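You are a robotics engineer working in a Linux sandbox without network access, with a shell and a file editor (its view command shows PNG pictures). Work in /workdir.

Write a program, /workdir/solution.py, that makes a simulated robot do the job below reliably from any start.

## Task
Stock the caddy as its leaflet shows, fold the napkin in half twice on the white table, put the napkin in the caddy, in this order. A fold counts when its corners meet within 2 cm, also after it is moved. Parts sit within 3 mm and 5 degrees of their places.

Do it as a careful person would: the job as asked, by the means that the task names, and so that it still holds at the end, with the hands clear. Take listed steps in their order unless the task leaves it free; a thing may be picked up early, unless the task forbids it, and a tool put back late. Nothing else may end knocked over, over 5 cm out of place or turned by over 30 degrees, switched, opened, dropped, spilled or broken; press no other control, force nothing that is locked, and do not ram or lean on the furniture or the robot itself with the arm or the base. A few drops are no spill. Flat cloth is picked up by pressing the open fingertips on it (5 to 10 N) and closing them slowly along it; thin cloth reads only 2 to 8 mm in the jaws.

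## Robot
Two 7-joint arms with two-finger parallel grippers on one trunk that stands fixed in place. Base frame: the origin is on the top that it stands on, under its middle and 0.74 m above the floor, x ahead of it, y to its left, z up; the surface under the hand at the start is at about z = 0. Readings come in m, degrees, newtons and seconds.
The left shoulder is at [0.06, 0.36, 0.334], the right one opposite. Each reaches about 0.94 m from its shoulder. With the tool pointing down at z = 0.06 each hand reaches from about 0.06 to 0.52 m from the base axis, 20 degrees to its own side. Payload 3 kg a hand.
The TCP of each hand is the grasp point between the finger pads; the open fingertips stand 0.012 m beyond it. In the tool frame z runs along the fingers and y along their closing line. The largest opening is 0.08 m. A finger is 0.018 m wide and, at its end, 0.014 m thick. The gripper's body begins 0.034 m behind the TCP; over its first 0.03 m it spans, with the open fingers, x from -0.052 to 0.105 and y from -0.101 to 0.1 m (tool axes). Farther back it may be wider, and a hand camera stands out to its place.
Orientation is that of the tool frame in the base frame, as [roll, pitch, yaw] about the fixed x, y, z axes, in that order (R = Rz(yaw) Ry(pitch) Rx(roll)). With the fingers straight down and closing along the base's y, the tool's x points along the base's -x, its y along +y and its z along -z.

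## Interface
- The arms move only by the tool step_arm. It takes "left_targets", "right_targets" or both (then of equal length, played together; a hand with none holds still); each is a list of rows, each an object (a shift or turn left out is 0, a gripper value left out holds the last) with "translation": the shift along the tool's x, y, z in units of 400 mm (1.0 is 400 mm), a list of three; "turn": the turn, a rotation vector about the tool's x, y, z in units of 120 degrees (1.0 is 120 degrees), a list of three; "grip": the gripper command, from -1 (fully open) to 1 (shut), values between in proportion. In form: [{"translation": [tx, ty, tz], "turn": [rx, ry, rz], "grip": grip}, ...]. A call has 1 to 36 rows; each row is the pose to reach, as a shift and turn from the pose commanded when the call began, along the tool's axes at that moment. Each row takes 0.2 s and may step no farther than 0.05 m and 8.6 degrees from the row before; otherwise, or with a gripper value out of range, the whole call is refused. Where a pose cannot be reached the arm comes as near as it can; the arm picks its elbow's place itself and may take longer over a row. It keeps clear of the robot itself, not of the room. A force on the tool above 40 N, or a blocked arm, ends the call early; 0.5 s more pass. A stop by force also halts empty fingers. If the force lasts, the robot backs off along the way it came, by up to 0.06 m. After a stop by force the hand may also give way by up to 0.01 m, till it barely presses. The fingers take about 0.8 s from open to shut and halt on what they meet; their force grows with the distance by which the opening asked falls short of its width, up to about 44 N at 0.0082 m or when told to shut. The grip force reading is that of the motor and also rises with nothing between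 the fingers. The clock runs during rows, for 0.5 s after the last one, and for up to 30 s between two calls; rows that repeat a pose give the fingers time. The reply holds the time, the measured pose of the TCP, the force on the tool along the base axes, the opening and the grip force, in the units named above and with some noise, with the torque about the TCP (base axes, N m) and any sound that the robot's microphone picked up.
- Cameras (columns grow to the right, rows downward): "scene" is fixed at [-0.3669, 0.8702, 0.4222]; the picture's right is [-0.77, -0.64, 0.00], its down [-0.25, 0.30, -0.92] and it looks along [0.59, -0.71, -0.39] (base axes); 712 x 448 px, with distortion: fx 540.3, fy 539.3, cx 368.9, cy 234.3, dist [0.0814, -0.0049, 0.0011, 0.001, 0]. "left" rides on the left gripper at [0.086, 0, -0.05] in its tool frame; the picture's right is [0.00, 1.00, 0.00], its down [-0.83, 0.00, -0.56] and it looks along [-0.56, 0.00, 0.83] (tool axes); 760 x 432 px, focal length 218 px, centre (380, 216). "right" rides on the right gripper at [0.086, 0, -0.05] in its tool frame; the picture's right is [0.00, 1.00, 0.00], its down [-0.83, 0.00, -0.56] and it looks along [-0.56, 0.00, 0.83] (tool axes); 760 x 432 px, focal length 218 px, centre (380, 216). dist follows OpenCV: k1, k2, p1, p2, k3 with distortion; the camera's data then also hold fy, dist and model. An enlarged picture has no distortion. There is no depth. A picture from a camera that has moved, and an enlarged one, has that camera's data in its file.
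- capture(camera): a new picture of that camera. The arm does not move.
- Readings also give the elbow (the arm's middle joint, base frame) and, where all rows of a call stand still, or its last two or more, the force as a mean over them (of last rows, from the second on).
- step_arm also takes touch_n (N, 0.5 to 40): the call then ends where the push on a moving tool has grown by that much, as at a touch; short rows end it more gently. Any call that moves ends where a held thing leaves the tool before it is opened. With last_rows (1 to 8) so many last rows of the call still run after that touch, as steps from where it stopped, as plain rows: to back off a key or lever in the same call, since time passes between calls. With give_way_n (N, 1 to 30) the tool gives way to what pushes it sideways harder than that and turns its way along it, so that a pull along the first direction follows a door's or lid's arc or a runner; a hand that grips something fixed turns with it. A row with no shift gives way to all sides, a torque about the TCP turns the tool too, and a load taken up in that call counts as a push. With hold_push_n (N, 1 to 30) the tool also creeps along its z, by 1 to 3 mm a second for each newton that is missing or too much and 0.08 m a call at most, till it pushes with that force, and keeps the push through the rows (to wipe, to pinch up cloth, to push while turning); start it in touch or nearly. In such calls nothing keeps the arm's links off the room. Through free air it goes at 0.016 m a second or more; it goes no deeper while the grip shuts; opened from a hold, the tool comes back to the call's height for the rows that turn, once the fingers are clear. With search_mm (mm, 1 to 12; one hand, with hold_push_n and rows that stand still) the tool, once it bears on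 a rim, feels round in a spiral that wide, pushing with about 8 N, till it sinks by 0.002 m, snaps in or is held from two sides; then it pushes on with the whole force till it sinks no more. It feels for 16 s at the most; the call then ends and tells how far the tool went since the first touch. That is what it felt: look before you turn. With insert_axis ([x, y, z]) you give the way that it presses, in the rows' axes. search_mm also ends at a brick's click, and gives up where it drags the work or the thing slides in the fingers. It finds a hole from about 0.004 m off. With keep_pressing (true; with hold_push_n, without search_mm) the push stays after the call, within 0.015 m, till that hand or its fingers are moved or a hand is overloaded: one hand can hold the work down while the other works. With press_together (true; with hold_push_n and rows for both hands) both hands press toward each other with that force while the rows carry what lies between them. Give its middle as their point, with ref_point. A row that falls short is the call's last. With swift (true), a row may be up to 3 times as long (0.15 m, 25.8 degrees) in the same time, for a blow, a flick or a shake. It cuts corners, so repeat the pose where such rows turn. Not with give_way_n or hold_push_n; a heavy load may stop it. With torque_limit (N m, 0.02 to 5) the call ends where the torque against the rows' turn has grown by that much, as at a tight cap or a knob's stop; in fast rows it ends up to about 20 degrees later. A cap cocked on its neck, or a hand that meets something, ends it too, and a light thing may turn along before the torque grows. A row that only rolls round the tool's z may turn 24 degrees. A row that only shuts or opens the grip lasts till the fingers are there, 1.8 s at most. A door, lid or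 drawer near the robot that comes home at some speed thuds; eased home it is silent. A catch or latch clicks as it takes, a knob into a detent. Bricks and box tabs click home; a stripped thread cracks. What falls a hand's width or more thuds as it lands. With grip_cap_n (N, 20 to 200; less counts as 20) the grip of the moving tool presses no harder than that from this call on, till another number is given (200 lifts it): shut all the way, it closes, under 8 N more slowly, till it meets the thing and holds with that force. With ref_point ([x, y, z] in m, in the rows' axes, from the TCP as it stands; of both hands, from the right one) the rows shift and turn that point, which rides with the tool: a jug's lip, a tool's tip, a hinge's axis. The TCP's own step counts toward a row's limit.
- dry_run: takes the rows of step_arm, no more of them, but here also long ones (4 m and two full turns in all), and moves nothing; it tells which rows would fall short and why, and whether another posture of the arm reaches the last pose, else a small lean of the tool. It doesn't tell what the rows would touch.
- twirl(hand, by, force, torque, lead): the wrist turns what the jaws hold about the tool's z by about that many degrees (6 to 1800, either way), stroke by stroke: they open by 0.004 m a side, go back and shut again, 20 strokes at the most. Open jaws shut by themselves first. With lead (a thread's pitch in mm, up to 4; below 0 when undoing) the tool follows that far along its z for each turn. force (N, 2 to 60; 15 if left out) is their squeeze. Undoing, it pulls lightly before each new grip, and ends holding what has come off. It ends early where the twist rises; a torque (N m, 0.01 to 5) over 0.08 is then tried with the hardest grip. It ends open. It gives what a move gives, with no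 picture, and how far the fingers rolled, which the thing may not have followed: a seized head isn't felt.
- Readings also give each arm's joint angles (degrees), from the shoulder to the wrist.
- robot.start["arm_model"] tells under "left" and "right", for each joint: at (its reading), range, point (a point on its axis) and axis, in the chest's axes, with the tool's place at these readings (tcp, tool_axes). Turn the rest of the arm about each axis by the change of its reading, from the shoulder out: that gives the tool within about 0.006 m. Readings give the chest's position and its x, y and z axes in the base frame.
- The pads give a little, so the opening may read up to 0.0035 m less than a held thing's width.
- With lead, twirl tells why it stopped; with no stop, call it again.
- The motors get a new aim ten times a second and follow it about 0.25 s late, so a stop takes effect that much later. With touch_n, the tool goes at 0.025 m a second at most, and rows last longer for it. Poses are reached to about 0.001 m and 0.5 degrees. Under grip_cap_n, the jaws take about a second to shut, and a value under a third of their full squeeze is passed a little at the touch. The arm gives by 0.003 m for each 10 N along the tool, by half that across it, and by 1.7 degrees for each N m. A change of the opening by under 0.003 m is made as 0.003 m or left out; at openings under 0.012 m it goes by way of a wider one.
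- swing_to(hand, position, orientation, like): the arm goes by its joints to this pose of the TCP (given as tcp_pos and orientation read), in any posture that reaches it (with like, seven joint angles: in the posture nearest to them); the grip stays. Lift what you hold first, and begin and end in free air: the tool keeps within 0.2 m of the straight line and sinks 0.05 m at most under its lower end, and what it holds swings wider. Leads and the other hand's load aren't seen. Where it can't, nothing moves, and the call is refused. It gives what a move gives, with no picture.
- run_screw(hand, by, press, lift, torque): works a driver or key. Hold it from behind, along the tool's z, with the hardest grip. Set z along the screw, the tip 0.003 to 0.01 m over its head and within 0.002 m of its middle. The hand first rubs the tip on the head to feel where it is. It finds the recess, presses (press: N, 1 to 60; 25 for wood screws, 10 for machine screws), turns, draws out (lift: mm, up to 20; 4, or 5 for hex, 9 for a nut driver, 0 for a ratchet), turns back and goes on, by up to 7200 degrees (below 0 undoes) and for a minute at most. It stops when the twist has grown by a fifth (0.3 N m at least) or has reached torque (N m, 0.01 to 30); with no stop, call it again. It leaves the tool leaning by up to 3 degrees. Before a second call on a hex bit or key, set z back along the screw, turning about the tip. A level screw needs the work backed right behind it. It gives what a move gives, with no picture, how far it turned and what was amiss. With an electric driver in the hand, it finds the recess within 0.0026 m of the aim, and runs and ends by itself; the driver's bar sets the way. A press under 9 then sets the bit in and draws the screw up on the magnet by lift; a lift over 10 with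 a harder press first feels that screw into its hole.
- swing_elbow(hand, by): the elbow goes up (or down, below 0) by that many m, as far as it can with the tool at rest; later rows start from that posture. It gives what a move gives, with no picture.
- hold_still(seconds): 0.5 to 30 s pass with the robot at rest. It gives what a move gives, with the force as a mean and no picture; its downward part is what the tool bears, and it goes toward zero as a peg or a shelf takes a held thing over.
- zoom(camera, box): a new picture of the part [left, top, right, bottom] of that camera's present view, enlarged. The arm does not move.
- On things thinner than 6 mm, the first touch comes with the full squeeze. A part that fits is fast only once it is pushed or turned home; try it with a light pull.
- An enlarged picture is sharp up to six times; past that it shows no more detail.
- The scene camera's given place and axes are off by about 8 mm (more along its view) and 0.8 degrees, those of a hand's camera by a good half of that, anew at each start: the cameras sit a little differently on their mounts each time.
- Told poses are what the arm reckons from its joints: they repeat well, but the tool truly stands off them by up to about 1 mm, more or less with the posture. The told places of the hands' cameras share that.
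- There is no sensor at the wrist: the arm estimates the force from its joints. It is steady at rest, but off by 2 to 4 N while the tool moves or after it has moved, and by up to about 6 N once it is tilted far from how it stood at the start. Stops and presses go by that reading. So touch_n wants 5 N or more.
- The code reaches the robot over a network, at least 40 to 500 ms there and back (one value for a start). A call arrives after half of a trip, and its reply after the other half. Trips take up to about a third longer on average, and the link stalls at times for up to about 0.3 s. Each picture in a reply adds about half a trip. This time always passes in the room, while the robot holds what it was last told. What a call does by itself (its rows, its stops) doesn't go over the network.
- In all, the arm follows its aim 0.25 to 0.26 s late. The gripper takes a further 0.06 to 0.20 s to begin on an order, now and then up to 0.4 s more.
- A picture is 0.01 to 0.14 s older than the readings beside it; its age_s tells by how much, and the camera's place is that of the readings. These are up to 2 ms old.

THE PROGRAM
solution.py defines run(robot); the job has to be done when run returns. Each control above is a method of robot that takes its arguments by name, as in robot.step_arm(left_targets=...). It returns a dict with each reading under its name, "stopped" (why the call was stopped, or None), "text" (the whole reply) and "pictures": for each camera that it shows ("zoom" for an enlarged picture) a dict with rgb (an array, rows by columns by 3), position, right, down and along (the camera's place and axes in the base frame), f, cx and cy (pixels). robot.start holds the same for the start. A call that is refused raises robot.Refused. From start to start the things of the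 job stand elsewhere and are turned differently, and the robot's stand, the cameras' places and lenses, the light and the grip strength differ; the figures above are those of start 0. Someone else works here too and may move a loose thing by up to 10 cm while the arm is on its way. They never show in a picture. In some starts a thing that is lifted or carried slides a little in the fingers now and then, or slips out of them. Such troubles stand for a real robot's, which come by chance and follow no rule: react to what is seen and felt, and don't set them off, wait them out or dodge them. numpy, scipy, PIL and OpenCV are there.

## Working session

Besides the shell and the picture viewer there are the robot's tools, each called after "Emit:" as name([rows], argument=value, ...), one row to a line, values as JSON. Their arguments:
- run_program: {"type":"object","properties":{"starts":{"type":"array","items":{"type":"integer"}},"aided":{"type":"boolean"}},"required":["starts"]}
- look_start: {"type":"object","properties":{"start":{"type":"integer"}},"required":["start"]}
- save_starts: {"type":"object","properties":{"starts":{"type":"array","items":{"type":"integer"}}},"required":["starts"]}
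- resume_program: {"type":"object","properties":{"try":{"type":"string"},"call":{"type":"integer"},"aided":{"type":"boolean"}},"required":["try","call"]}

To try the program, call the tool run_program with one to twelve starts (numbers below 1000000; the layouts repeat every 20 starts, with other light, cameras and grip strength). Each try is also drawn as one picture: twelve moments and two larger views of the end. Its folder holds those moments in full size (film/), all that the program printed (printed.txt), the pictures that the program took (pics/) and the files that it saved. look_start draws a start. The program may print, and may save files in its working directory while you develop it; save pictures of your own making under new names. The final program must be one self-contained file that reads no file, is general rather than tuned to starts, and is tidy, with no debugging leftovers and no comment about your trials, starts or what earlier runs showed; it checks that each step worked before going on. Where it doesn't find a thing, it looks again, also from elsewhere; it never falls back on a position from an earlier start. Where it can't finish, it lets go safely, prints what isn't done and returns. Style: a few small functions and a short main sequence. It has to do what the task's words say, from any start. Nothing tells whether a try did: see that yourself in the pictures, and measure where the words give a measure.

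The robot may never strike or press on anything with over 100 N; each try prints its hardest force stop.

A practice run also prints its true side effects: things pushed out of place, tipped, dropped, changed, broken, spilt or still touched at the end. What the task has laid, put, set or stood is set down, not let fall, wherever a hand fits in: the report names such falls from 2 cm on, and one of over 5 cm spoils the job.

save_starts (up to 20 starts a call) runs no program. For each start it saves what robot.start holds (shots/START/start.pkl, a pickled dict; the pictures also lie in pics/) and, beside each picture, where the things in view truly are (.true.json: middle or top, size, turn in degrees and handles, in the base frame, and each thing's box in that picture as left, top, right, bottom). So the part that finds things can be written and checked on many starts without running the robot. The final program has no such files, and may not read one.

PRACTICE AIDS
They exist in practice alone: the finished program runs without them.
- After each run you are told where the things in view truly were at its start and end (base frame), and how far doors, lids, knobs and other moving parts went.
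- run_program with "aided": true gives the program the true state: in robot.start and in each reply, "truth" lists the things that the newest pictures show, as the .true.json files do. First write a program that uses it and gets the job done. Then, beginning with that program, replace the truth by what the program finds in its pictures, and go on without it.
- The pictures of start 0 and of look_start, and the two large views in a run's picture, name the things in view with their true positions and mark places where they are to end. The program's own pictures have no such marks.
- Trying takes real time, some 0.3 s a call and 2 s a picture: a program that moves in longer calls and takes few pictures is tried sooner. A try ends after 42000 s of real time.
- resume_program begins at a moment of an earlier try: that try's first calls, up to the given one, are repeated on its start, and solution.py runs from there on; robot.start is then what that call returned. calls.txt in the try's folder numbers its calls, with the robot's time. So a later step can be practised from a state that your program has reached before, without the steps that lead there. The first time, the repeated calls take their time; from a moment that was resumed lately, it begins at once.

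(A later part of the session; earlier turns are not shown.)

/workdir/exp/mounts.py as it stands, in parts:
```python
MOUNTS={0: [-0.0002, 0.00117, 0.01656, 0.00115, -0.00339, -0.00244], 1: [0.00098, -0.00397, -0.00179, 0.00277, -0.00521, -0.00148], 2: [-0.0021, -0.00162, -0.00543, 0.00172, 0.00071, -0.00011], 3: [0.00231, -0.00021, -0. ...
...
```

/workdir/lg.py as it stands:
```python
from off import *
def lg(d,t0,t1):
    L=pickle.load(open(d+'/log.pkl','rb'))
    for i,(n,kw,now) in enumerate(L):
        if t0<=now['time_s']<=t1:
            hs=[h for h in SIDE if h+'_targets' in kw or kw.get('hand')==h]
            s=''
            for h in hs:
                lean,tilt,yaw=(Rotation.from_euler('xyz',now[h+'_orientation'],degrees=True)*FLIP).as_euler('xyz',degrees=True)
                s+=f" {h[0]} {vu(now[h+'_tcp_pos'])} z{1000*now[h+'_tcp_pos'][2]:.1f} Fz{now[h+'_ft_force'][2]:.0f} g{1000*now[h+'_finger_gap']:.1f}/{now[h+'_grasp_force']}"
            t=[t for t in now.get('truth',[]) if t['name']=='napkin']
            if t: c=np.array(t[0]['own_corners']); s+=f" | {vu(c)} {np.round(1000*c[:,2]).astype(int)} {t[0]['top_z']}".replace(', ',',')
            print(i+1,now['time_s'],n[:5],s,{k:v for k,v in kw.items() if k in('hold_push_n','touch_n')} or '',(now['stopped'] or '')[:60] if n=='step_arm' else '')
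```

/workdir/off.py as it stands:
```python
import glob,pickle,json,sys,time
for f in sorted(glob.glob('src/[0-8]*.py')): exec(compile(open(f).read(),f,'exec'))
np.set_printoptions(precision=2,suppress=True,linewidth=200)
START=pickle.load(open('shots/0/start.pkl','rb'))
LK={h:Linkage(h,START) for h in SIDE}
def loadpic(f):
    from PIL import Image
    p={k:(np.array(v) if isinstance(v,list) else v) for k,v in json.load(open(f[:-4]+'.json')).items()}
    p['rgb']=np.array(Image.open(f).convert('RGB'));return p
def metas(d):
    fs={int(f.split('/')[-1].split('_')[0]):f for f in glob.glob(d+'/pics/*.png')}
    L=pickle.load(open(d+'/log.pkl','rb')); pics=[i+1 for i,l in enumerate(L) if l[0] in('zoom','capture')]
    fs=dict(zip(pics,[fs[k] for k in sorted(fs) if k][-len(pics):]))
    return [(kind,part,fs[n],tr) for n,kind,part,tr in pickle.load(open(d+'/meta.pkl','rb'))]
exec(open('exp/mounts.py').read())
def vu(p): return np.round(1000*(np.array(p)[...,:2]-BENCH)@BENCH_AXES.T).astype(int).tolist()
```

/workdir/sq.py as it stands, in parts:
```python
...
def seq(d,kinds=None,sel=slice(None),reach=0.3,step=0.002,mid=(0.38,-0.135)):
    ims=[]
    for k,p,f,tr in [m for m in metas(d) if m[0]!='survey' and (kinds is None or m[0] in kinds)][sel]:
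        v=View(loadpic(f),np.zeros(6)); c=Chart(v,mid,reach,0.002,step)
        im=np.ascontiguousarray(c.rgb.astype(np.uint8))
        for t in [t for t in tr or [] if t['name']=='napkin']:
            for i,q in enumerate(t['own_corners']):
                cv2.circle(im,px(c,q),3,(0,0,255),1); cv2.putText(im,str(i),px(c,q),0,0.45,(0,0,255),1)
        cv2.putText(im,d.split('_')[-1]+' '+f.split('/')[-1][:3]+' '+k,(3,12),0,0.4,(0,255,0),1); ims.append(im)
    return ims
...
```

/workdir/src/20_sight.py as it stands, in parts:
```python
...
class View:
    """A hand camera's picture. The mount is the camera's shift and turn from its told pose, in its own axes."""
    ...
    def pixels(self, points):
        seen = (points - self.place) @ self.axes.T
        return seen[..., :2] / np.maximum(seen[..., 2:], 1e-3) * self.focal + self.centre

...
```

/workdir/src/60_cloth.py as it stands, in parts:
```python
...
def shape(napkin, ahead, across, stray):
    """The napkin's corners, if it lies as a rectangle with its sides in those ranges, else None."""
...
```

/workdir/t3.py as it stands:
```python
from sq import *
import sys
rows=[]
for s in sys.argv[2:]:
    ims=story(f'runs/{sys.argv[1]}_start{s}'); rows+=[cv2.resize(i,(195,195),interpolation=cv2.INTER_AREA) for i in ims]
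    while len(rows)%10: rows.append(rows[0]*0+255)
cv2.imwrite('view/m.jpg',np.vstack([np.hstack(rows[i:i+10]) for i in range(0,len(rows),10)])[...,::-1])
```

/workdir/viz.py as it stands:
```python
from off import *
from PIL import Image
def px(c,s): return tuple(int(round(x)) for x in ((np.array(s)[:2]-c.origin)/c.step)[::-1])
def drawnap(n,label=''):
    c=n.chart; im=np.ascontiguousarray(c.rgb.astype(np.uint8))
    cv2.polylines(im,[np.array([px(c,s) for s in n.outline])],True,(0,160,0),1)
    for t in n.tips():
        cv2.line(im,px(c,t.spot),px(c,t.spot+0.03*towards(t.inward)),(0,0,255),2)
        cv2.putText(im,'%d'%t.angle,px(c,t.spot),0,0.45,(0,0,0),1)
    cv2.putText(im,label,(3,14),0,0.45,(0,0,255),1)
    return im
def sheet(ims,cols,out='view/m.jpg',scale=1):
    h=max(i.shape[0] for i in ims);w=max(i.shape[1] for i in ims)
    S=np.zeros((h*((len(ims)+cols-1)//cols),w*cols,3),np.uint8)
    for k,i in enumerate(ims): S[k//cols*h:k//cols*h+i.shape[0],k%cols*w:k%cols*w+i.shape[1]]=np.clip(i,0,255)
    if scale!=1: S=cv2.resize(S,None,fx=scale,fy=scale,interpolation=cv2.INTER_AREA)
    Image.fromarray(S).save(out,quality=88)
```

```bash
cd /workdir; python3 t3.py 079 2 6 7 17 18 19; python3 -c "
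from PIL import Image; print(Image.open('view/m.jpg').size)"
```

```text
(1950, 3120)
```

View /workdir/view/m.jpg

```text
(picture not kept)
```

```bash
cd /workdir
python3 - <<'E'
from sq import *
ims=[]
for s in (6,7,9,10,17,19):
    d=f'runs/079_start{s}'; M=[m for m in metas(d) if m[0]=='fold2']
    for k,p,f,tr in M[1::2]:
        pic=loadpic(f); v=View(pic,np.array(MOUNTS.get(s,[0]*6),float)); im=np.ascontiguousarray(pic['rgb'])
        for i,q in enumerate([t for t in tr if t['name']=='napkin'][0]['own_corners']):
            u=tuple(int(x) for x in v.pixels(np.array(q))); cv2.circle(im,u,2,(0,0,255),-1); cv2.putText(im,str(i),(u[0]+5+9*i,u[1]),0,0.5,(0,0,255),1)
        cv2.putText(im,str(s),(5,20),0,0.7,(0,0,0),2); print(im.shape); h,w=im.shape[:2]; ims.append(im[:, max(0,w//2-230):w//2+230])
sheet(ims,4)
E
```

```text
(432, 760, 3)
(432, 760, 3)
(432, 760, 3)
(432, 760, 3)
(432, 760, 3)
(432, 760, 3)
(432, 760, 3)
```

View /workdir/view/m.jpg

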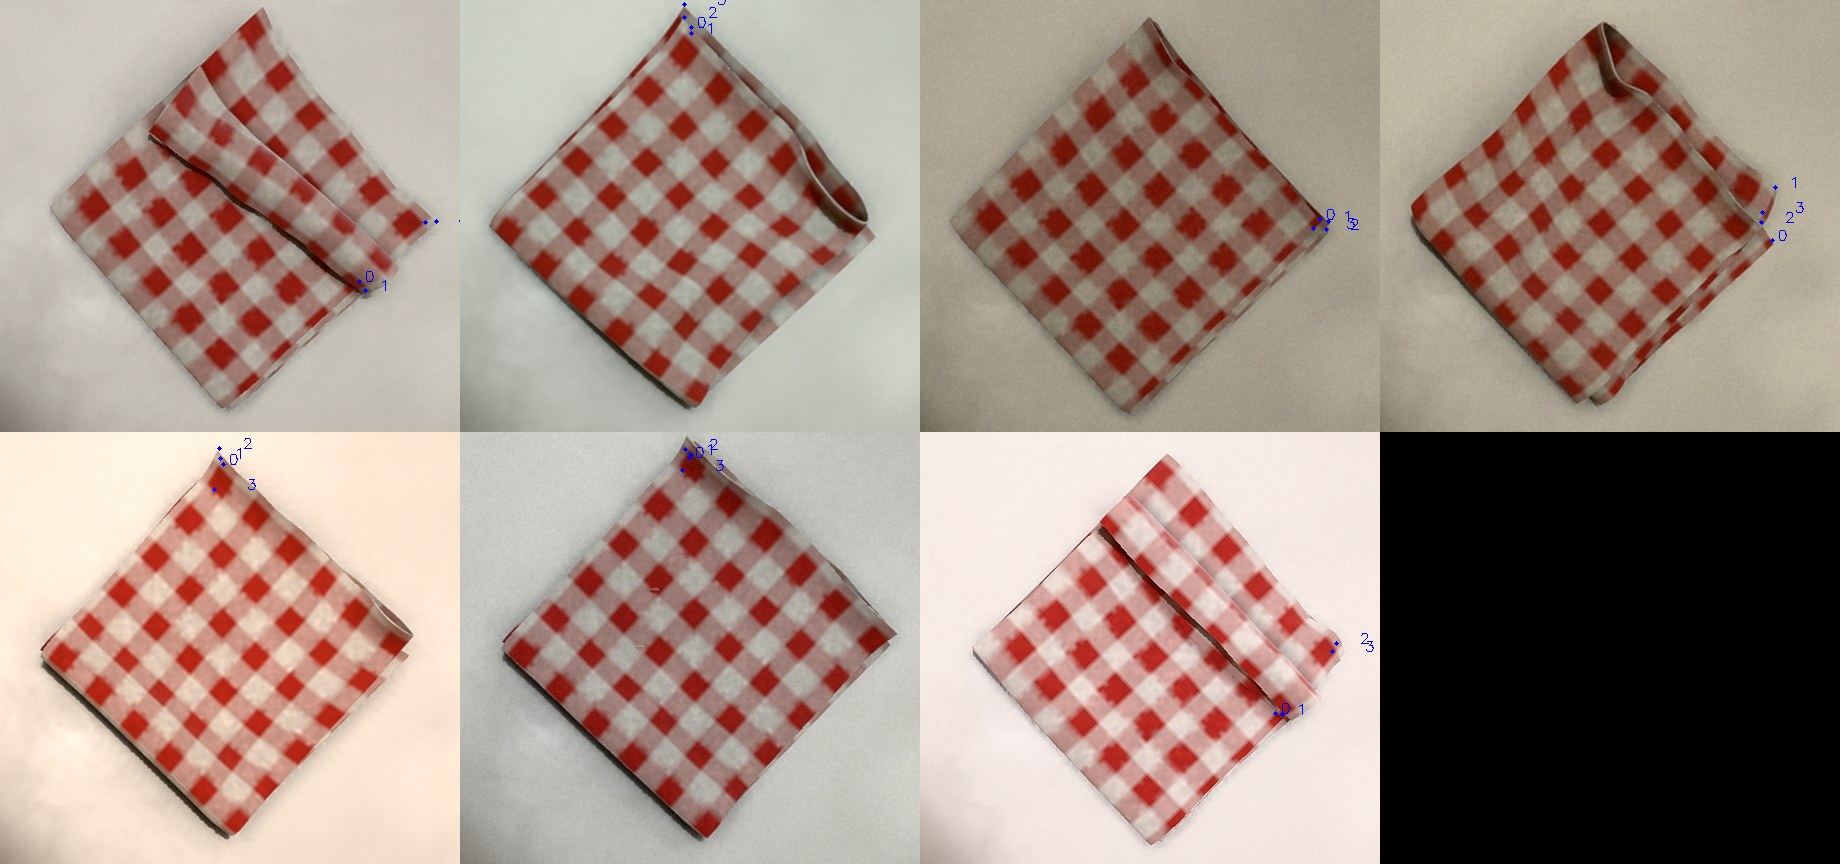

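```bash
cd /workdir; cat exp/x1.py | head -30; cat show.py; python3 - <<'E'
from lg import *
lg('runs/079_start19',444,500)
E
tail -42 runs/079_start19/calls.txt | cut -c1-100 | head -24
```

```text
V=BENCH_AXES[1]
def rolled(p,bearing,angle):
    lean,tilt,yaw=(Rotation.from_rotvec(at(towards(bearing+90),0)*angle,degrees=True)*p.turn*FLIP).as_euler('xyz',degrees=True)
    return p._replace(yaw=yaw,tilt=tilt,lean=lean)
def slide(a,q,turn,to=(0.05,-0.02),over=8):
    b=heading(q[2:].sum(0)-q[:2].sum(0))-90
    p=Pose(*q.mean(0),0,b); hover(a,{'left':p},0.078); skim(a,{'left':p}); z=a.pose('left').z
    e=Pose(*bench(*to),z,AHEAD-turn)
    a.travel({'left':[a.pose('left')]*5},hold_push_n=8); cz(a,'pressed'); z=a.pose('left').z; e=e.height(z)
    a.travel({'left':[e._replace(yaw=e.yaw-over),e]},speed=0.04,hold_push_n=8); cz(a,'slid')
    a.move('left',a.pose('left').height(0.05))
def both(a,q,depth=0.043,push=8,top=0.09,z=0.048,lean=30,extra=0.0,out=0.014,near=0.022,apart=0.125):
    b=heading(q[2:].sum(0)-q[:2].sum(0))-90; U,V=towards(b+np.array([0,90])); w=depth+out
    e=towards(heading(q[1]-q[0]))
    R=eased(a,'right',Pose(*(q[0]+near*e+(depth-w/2)*V),0.045,b,0,2)); L=Pose(*(q[0]+(near+apart)*e+(depth-w/2)*V),0.045,b,33,2)
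    print('   R tilt',R.tilt); R=R._replace(tilt=0)
    G={'left':L,'right':R}
    a.swing('right',R.shifted(-0.03*U).height(0.12)); a.swing('left',L.shifted(0.04*U,0.07))
    a.travel({h:[p] for h,p in G.items()},gap=w)
    gather(a,G,w,push,pinning=V); cz(a,'pinched'); shot(a,'R'); shot(a,'L','left')
    runs={'right':q[3]-q[0],'left':q[2]-q[1]}; arc={}
    for h in G:
        p=a.pose(h)._replace(lean=0); run=runs[h]-(2*depth-extra)*V
        arc[h]=[rolled(p.shifted(run/2*(1-c)).height(0.025+(z-0.025)*(1-c)/2+top*s),b+90,lean*min(1,(1-c)*0.6)) for c,s in towards(np.arange(30,181,25))]
    a.travel(arc,speed=0.12); shot(a,'down'); shot(a,'down','left'); cz(a,'down')
    a.grip(SIDE,[0.015,0.03],np.outer([0.002,0.004],V)); cz(a,'open')
    a.travel({h:[a.pose(h).shifted(0.04*V,0.03)] for h in SIDE},speed=0.1); cz(a,'off')
    a.travel({h:[a.pose(h).height(0.15)] for h in SIDE})
def strip(a):
    q=lying(a,(0.13,0.19),(0.28,0.37),0.04); print('   strip',vu(q)); cz(a,'strip'); return q
from sq import *
def show(ds,sc=0.7):
  ims=[]
  for d in ds:
    for k,p,f,tr in metas(d):
        if k in('fold1','fold2','carry','nudge'):
            c=Chart(View(loadpic(f),np.array(MOUNTS.get(int(d.split('start')[1]),[0.]*6))),(0.39,-0.16),0.2,0.004,0.00107); im=np.ascontiguousarray(c.rgb.astype(np.uint8))
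            for i,q in enumerate([t for t in tr if t['name']=='napkin'][0]['own_corners']): cv2.circle(im,px(c,q),3,(0,0,255),-1)
        
        else: im=loadpic(f)['rgb']; im=cv2.resize(im[0:376,192:568] if im.shape[1]==760 and 'zoom' not in f else im,(376,376),interpolation=cv2.INTER_CUBIC)
        cv2.putText(im,d[5:8]+' '+k,(3,20),0,0.7,(0,255,0),2); ims.append(im)
  sheet(ims,6 if len(ims)>10 else 5,scale=sc)
255 447.8 step_  l [83, -175] z17.1 Fz8 g11.2/0.1 r [-35, -181] z13.4 Fz8 g11.5/0.3 | [[100,-178],[103,-177],[75,125],[77,121]] [1 5 1 1] 0.02 {'hold_push_n': 8} 
256 454.4 step_  l [82, -174] z17.2 Fz4 g4.3/8.4 r [-36, -179] z13.7 Fz1 g4.3/24.0 | [[100,-174],[103,-175],[75,125],[77,121]] [1 4 1 1] 0.022  
257 455.8 step_  l [82, -174] z17.2 Fz4 g8.6/0.1 | [[99,-174],[104,-175],[75,125],[77,121]] [1 3 1 1] 0.022  
258 456.8 step_  l [82, -173] z17.1 Fz4 g4.0/15.8 | [[100,-172],[103,-176],[75,125],[77,121]] [1 3 1 1] 0.022  
259 461.3 step_  l [60, 74] z46.6 Fz3 g3.6/15.9 r [-54, 63] z47.9 Fz0 g4.0/24.1 | [[78,66],[81,67],[75,125],[77,120]] [32 36  1  1] 0.053  
260 462.9 step_  l [60, 78] z46.6 Fz2 g29.5/0.1 r [-55, 67] z47.7 Fz-1 g30.2/0.1 | [[83,69],[85,71],[74,126],[77,121]] [6 8 1 1] 0.019  
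261 464.1 step_  l [56, 118] z76.9 Fz1 g29.5/0.0 r [-58, 107] z78.3 Fz-0 g30.2/0.0 | [[83,69],[85,71],[74,126],[77,121]] [6 8 1 1] 0.019  
262 465.9 step_  l [59, 105] z149.9 Fz-0 g79.9/0.0 r [-67, 97] z149.3 Fz2 g79.9/0.0 | [[83,69],[85,71],[74,126],[77,121]] [6 8 1 1] 0.019  
263 467.0 step_  l [94, 167] z179.4 Fz1 g79.9/0.1 | [[83,69],[85,71],[74,126],[77,121]] [6 8 1 1] 0.019  
264 469.1 swing  l [139, 243] z249.6 Fz-0 g79.9/0.0 | [[83,69],[85,71],[74,126],[77,121]] [6 8 1 1] 0.019  
265 471.6 swing  r [51, -141] z290.1 Fz1 g79.9/0.1 | [[83,69],[85,71],[74,126],[77,121]] [6 8 1 1] 0.019  
266 471.6 zoom  | [[83,69],[85,71],[74,126],[77,121]] [6 8 1 1] 0.019  
267 471.6 zoom  | [[83,69],[85,71],[74,126],[77,121]] [6 8 1 1] 0.019  
268 473.9 swing  r [10, -35] z130.2 Fz-0 g79.9/0.0 | [[83,69],[85,71],[74,126],[77,121]] [6 8 1 1] 0.019  
269 475.1 step_  r [11, -37] z45.1 Fz-2 g49.0/0.0 | [[83,69],[85,71],[74,126],[77,121]] [6 8 1 1] 0.019  
270 475.9 step_  r [11, -36] z21.3 Fz-1 g49.0/0.2 | [[83,69],[85,71],[74,126],[77,121]] [6 8 1 1] 0.019  
271 480.1 step_  r [11, -20] z17.1 Fz0 g13.0/0.8 | [[86,68],[88,71],[78,128],[79,124]] [ 6 13  1  1] 0.051 {'hold_push_n': 8} stopped in row 16 (right hand): the held thing left the tool
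272 482.0 step_  r [11, -20] z18.3 Fz1 g2.2/24.2 | [[81,64],[82,72],[79,130],[81,126]] [11 17  1  1] 0.046  
273 482.0 captu  | [[81,64],[82,72],[79,130],[81,126]] [11 17  1  1] 0.046  
274 486.7 step_  r [-190, -120] z61.5 Fz1 g1.8/24.2 | [[-89,-131],[-75,-119],[-35,-92],[-38,-98]] [18 19  1  1] 0.084  
275 486.7 captu  | [[-89,-131],[-75,-119],[-35,-92],[-38,-98]] [18 19  1  1] 0.084  
276 490.2 step_  r [-293, -269] z62.6 Fz0 g1.8/24.4 | [[-181,-225],[-192,-215],[-164,-202],[-162,-204]] [25 40 38 33] 0.085  
277 490.2 captu  | [[-181,-225],[-191,-214],[-164,-202],[-162,-204]] [25 41 38 32] 0.084  
278 491.6 step_  r [-313, -291] z35.0 Fz-2 g1.8/23.5 | [[-192,-233],[-191,-209],[-172,-207],[-172,-211]] [22 34 25 22] 0.062  
279 491.6 captu  | [[-192,-233],[-191,-209],[-172,-207],[-172,-211]] [22 34 25 22] 0.062  
280 493.5 step_  r [-329, -310] z54.7 Fz-0 g40.3/0.0 | [[-194,-236],[-191,-209],[-172,-207],[-172,-211]] [21 34 25 22] 0.042  
281 495.1 step_  r [-313, -290] z199.6 Fz-1 g40.3/0.1 | [[-194,-236],[-191,-209],[-172,-207],[-172,-211]] [21 34 25 22] 0.042  
282 496.7 step_  r [-203, -305] z250.2 Fz1 g40.3/0.1 | [[-194,-236],[-191,-209],[-172,-207],[-172,-211]] [21 34 25 22] 0.042  
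283 496.7 zoom  | [[-194,-236],[-191,-209],[-172,-207],[-172,-211]] [21 34 25 22] 0.042  
242 421.7 s step_arm
243 422.6 s step_arm
244 424.2 s step_arm
245 427.2 s step_arm
246 428.1 s step_arm
247 429.6 s step_arm
248 432.0 s swing_to
249 434.6 s swing_to
250 434.8 s zoom
251 437.3 s swing_to
252 441.3 s swing_to
253 442.6 s step_arm
254 443.5 s step_arm
255 447.8 s step_arm
256 454.4 s step_arm
257 455.8 s step_arm
258 456.8 s step_arm
259 461.3 s step_arm
260 462.9 s step_arm
261 464.1 s step_arm
262 465.9 s step_arm
263 467.0 s step_arm
264 469.1 s swing_to
265 471.6 s swing_to
```

```bash
cd /workdir; python3 - <<'E'
from lg import *
for s in (6,7,9,10,17,18):
    d=f'runs/079_start{s}'; L=pickle.load(open(d+'/log.pkl','rb'))
    for i,(n,kw,now) in enumerate(L):
        if n=='step_arm' and kw.get('hold_push_n')==8 and 'left_targets' in kw and 'right_targets' in kw and np.linalg.norm(np.array(now['left_tcp_pos'])-now['right_tcp_pos'])<0.14:
            j=[k for k in range(i,min(len(L),i+14)) if L[k][2]['right_tcp_pos'][2]>0.07]
            print('==',s); lg(d,now['time_s'],L[j[0]][2]['time_s'])
E
```

```text
== 6
128 260.1 step_  l [84, -175] z16.2 Fz8 g12.0/0.1 r [-35, -181] z13.4 Fz10 g12.6/0.0 | [[95,-179],[101,-179],[79,127],[76,122]] [1 3 6 4] 0.024 {'hold_push_n': 8} 
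129 262.2 step_  l [84, -173] z16.8 Fz4 g3.1/40.9 r [-36, -179] z14.2 Fz1 g3.1/40.3 | [[95,-173],[100,-174],[79,127],[76,122]] [0 3 6 4] 0.025  
130 266.6 step_  l [65, 76] z47.0 Fz-0 g3.0/41.0 r [-55, 62] z48.2 Fz1 g3.0/41.3 | [[76,68],[81,69],[79,124],[77,120]] [32 36  7  4] 0.057  
131 267.6 step_  l [66, 79] z47.2 Fz-2 g30.0/0.0 r [-56, 65] z48.0 Fz0 g30.2/0.1 | [[79,67],[84,66],[79,124],[76,120]] [6 7 7 4] 0.026  
132 268.9 step_  l [64, 120] z77.6 Fz-1 g30.0/0.0 r [-59, 106] z78.7 Fz-0 g30.2/0.2 | [[79,67],[84,66],[79,124],[76,120]] [6 7 7 4] 0.026  
== 7
259 592.1 step_  l [84, -176] z16.3 Fz8 g11.7/2.4 r [-33, -183] z13.7 Fz9 g12.2/0.3 | [[-87,103],[-84,103],[-52,-190],[-57,-189]] [5 1 1 4] 0.021 {'hold_push_n': 8} 
260 594.5 step_  l [84, -175] z16.7 Fz2 g4.7/13.7 r [-34, -182] z13.9 Fz2 g4.2/15.2 | [[-85,103],[-81,102],[-54,-184],[-57,-185]] [5 1 1 4] 0.025  
261 599.1 step_  l [58, 78] z46.2 Fz1 g3.6/22.1 r [-56, 59] z47.8 Fz-1 g3.9/15.1 | [[-80,99],[-77,100],[-75,49],[-79,51]] [ 5  1 36 41] 0.054  
262 601.5 step_  l [58, 82] z45.2 Fz1 g29.6/0.0 r [-56, 62] z47.3 Fz-0 g29.9/0.0 | [[-79,100],[-77,100],[-84,94],[-89,97]] [ 5  2 16 18] 0.022  
263 602.9 step_  l [55, 122] z75.1 Fz0 g29.6/0.1 r [-60, 102] z77.3 Fz-2 g29.9/0.0 | [[-79,100],[-77,100],[-84,96],[-89,99]] [ 5  2 13 15] 0.023  
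== 9
107 219.1 step_  l [85, -174] z17.4 Fz9 g12.1/0.1 r [-35, -179] z13.7 Fz9 g11.9/0.0 | [[95,-180],[99,-178],[79,125],[74,121]] [1 3 6 1] 0.022 {'hold_push_n': 8} 
108 221.7 step_  l [85, -173] z17.4 Fz5 g3.3/42.0 r [-36, -179] z14.8 Fz2 g3.3/41.6 | [[93,-172],[97,-173],[79,125],[74,121]] [1 2 6 1] 0.022  
109 226.4 step_  l [65, 77] z48.1 Fz0 g3.1/41.8 r [-55, 62] z48.0 Fz2 g3.3/42.2 | [[76,70],[80,70],[80,123],[74,119]] [33 35  5  1] 0.052  
110 227.5 step_  l [65, 80] z48.0 Fz-0 g30.1/0.0 r [-56, 67] z47.8 Fz2 g30.1/0.0 | [[76,81],[81,84],[79,123],[74,119]] [15 18  6  1] 0.051  
111 228.7 step_  l [62, 120] z78.3 Fz1 g30.1/0.1 r [-59, 107] z78.3 Fz1 g30.1/0.1 | [[71,119],[75,122],[79,123],[74,119]] [13 13  6  2] 0.026  
== 9
268 532.8 step_  l [81, -173] z17.3 Fz8 g13.0/4.0 r [-38, -180] z13.6 Fz9 g11.9/0.9 | [[78,120],[72,-180],[92,-178],[70,121]] [ 1 20  1  1] 0.024 {'hold_push_n': 8} 
269 534.2 step_  l [81, -171] z17.6 Fz4 g6.4/1.5 r [-39, -180] z14.6 Fz2 g4.8/6.7 | [[79,120],[65,-175],[90,-175],[71,120]] [ 1 18  0  1] 0.024  stopped in row 3 (left hand): the held thing left the tool; 
270 535.0 step_  l [81, -171] z17.9 Fz2 g10.3/0.0 r [-39, -180] z14.7 Fz2 g9.9/0.0 | [[79,120],[65,-176],[90,-177],[71,120]] [ 1 19  1  1] 0.025  
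271 536.1 step_  l [81, -171] z18.0 Fz2 g3.3/41.8 r [-39, -180] z15.1 Fz2 g3.3/42.2 | [[89,115],[65,-173],[90,-172],[71,120]] [ 1 19  1  2] 0.025  
272 540.6 step_  l [63, 75] z47.4 Fz-0 g3.3/41.9 r [-54, 63] z47.5 Fz1 g3.3/41.6 | [[89,115],[47,75],[73,67],[71,120]] [ 1 48 33  2] 0.054  
273 541.7 step_  l [63, 78] z47.3 Fz0 g30.1/0.0 r [-53, 67] z46.9 Fz1 g30.4/0.0 | [[89,115],[43,101],[66,66],[70,120]] [ 1 47 27  2] 0.052  
274 542.9 step_  l [61, 118] z77.2 Fz-1 g30.1/0.0 r [-56, 107] z77.9 Fz1 g30.4/0.2 | [[89,115],[65,136],[73,107],[71,120]] [ 1  1 17  2] 0.037  
== 10
98 224.7 step_  l [87, -177] z15.8 Fz7 g12.5/0.7 r [-30, -184] z13.8 Fz9 g12.3/0.7 | [[-87,108],[-52,-181],[-55,-196],[-79,95]] [ 1 32  4  1] 0.033 {'hold_push_n': 8} 
99 227.2 step_  l [87, -175] z15.9 Fz3 g3.2/36.8 r [-31, -182] z13.8 Fz3 g2.5/37.0 | [[-87,108],[-52,-186],[-54,-190],[-79,95]] [ 1 33  1  1] 0.034  
100 231.8 step_  l [59, 73] z46.7 Fz-1 g3.2/36.9 r [-58, 62] z46.0 Fz-1 g2.5/36.8 | [[-87,108],[-79,69],[-83,50],[-79,95]] [ 1 62 38  1] 0.064  
101 232.9 step_  l [59, 76] z47.0 Fz-0 g29.5/0.1 r [-58, 65] z46.1 Fz-1 g30.5/0.0 | [[-87,108],[-79,87],[-83,60],[-79,95]] [ 1 52 44  1] 0.055  
102 234.3 step_  l [54, 117] z76.7 Fz-1 g29.5/0.1 r [-63, 105] z76.6 Fz0 g30.5/0.0 | [[-87,108],[-90,108],[-91,104],[-79,95]] [ 2  3 16  1] 0.026  
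== 17
259 436.9 step_  l [85, -174] z15.9 Fz8 g12.7/2.1 r [-33, -188] z13.6 Fz10 g12.3/0.1 | [[-90,106],[-55,-202],[-53,-201],[-87,99]] [ 2 27  1  1] 0.03 {'hold_push_n': 8} 
260 443.4 step_  l [84, -172] z16.2 Fz3 g6.5/3.9 r [-34, -186] z14.3 Fz1 g2.3/33.9 | [[-90,106],[-55,-190],[-56,-189],[-87,99]] [ 2 33  3  1] 0.033  
261 444.8 step_  l [85, -172] z16.1 Fz3 g10.4/0.1 | [[-90,106],[-55,-190],[-56,-189],[-87,99]] [ 2 33  3  1] 0.033  
262 446.7 step_  l [84, -171] z16.3 Fz3 g3.4/34.6 | [[-90,106],[-55,-190],[-56,-189],[-87,99]] [ 2 33  3  1] 0.033  
263 451.2 step_  l [57, 77] z46.5 Fz-1 g3.2/33.9 r [-58, 61] z46.7 Fz2 g2.5/33.9 | [[-89,107],[-80,67],[-80,53],[-87,99]] [ 2 62 38  1] 0.063  
264 452.2 step_  l [57, 81] z46.8 Fz1 g30.3/0.0 r [-59, 65] z47.6 Fz0 g30.0/0.1 | [[-89,107],[-78,83],[-80,43],[-87,99]] [ 2 49 34  1] 0.051  
265 453.5 step_  l [53, 120] z76.7 Fz-1 g30.3/0.1 r [-64, 104] z77.0 Fz-1 g30.0/0.1 | [[-90,106],[-90,108],[-90,98],[-87,99]] [ 2  3 18  1] 0.021  
== 18
323 609.6 step_  l [83, -174] z17.0 Fz7 g11.7/0.4 r [-36, -184] z13.5 Fz8 g11.7/0.1 | [[77,122],[73,120],[92,-178],[96,-176]] [2 1 1 4] 0.02 {'hold_push_n': 8} 
324 612.2 step_  l [83, -172] z17.2 Fz2 g3.1/30.8 r [-37, -182] z14.5 Fz0 g4.0/31.2 | [[77,122],[73,119],[91,-172],[96,-172]] [2 1 1 4] 0.021  
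325 616.8 step_  l [63, 77] z47.7 Fz-0 g3.1/31.2 r [-54, 64] z48.0 Fz1 g3.8/30.5 | [[77,122],[73,119],[72,69],[77,70]] [ 2  1 33 37] 0.053  
326 617.9 step_  l [62, 80] z47.2 Fz-2 g30.1/0.1 r [-55, 68] z47.9 Fz1 g29.9/0.1 | [[77,122],[73,120],[71,93],[72,115]] [ 2  1 19 16] 0.021  
327 619.2 step_  l [60, 120] z77.7 Fz-2 g30.1/0.1 r [-57, 108] z77.4 Fz-0 g29.9/0.1 | [[77,122],[73,120],[71,109],[72,115]] [ 2  1 18 15] 0.02  
```

```bash
cd /workdir; python3 - <<'E'
from sq import *
ims=[]
for s in (17,19):
    d=f'runs/079_start{s}'
    for k,p,f,tr in metas(d):
        if k in('pinch3','gate','inside','end','carry'):
            im=loadpic(f)['rgb']; im=np.ascontiguousarray(im[:,170:590]); cv2.putText(im,f'{s} {k}',(5,20),0,0.7,(0,255,0),2); ims.append(im)
sheet(ims,5,scale=0.9)
E
ls runs/079_start17 runs/079_start17/film | head -30
```

```text
runs/079_start17:
calls.txt
film
film.png
log.pkl
meta.pkl
pics
printed.txt
solution.py

runs/079_start17/film:
00_0s.png
01_29s.png
02_51s.png
03_76s.png
04_100s.png
05_131s.png
06_157s.png
07_195s.png
08_248s.png
09_313s.png
10_392s.png
11_486s.png
```

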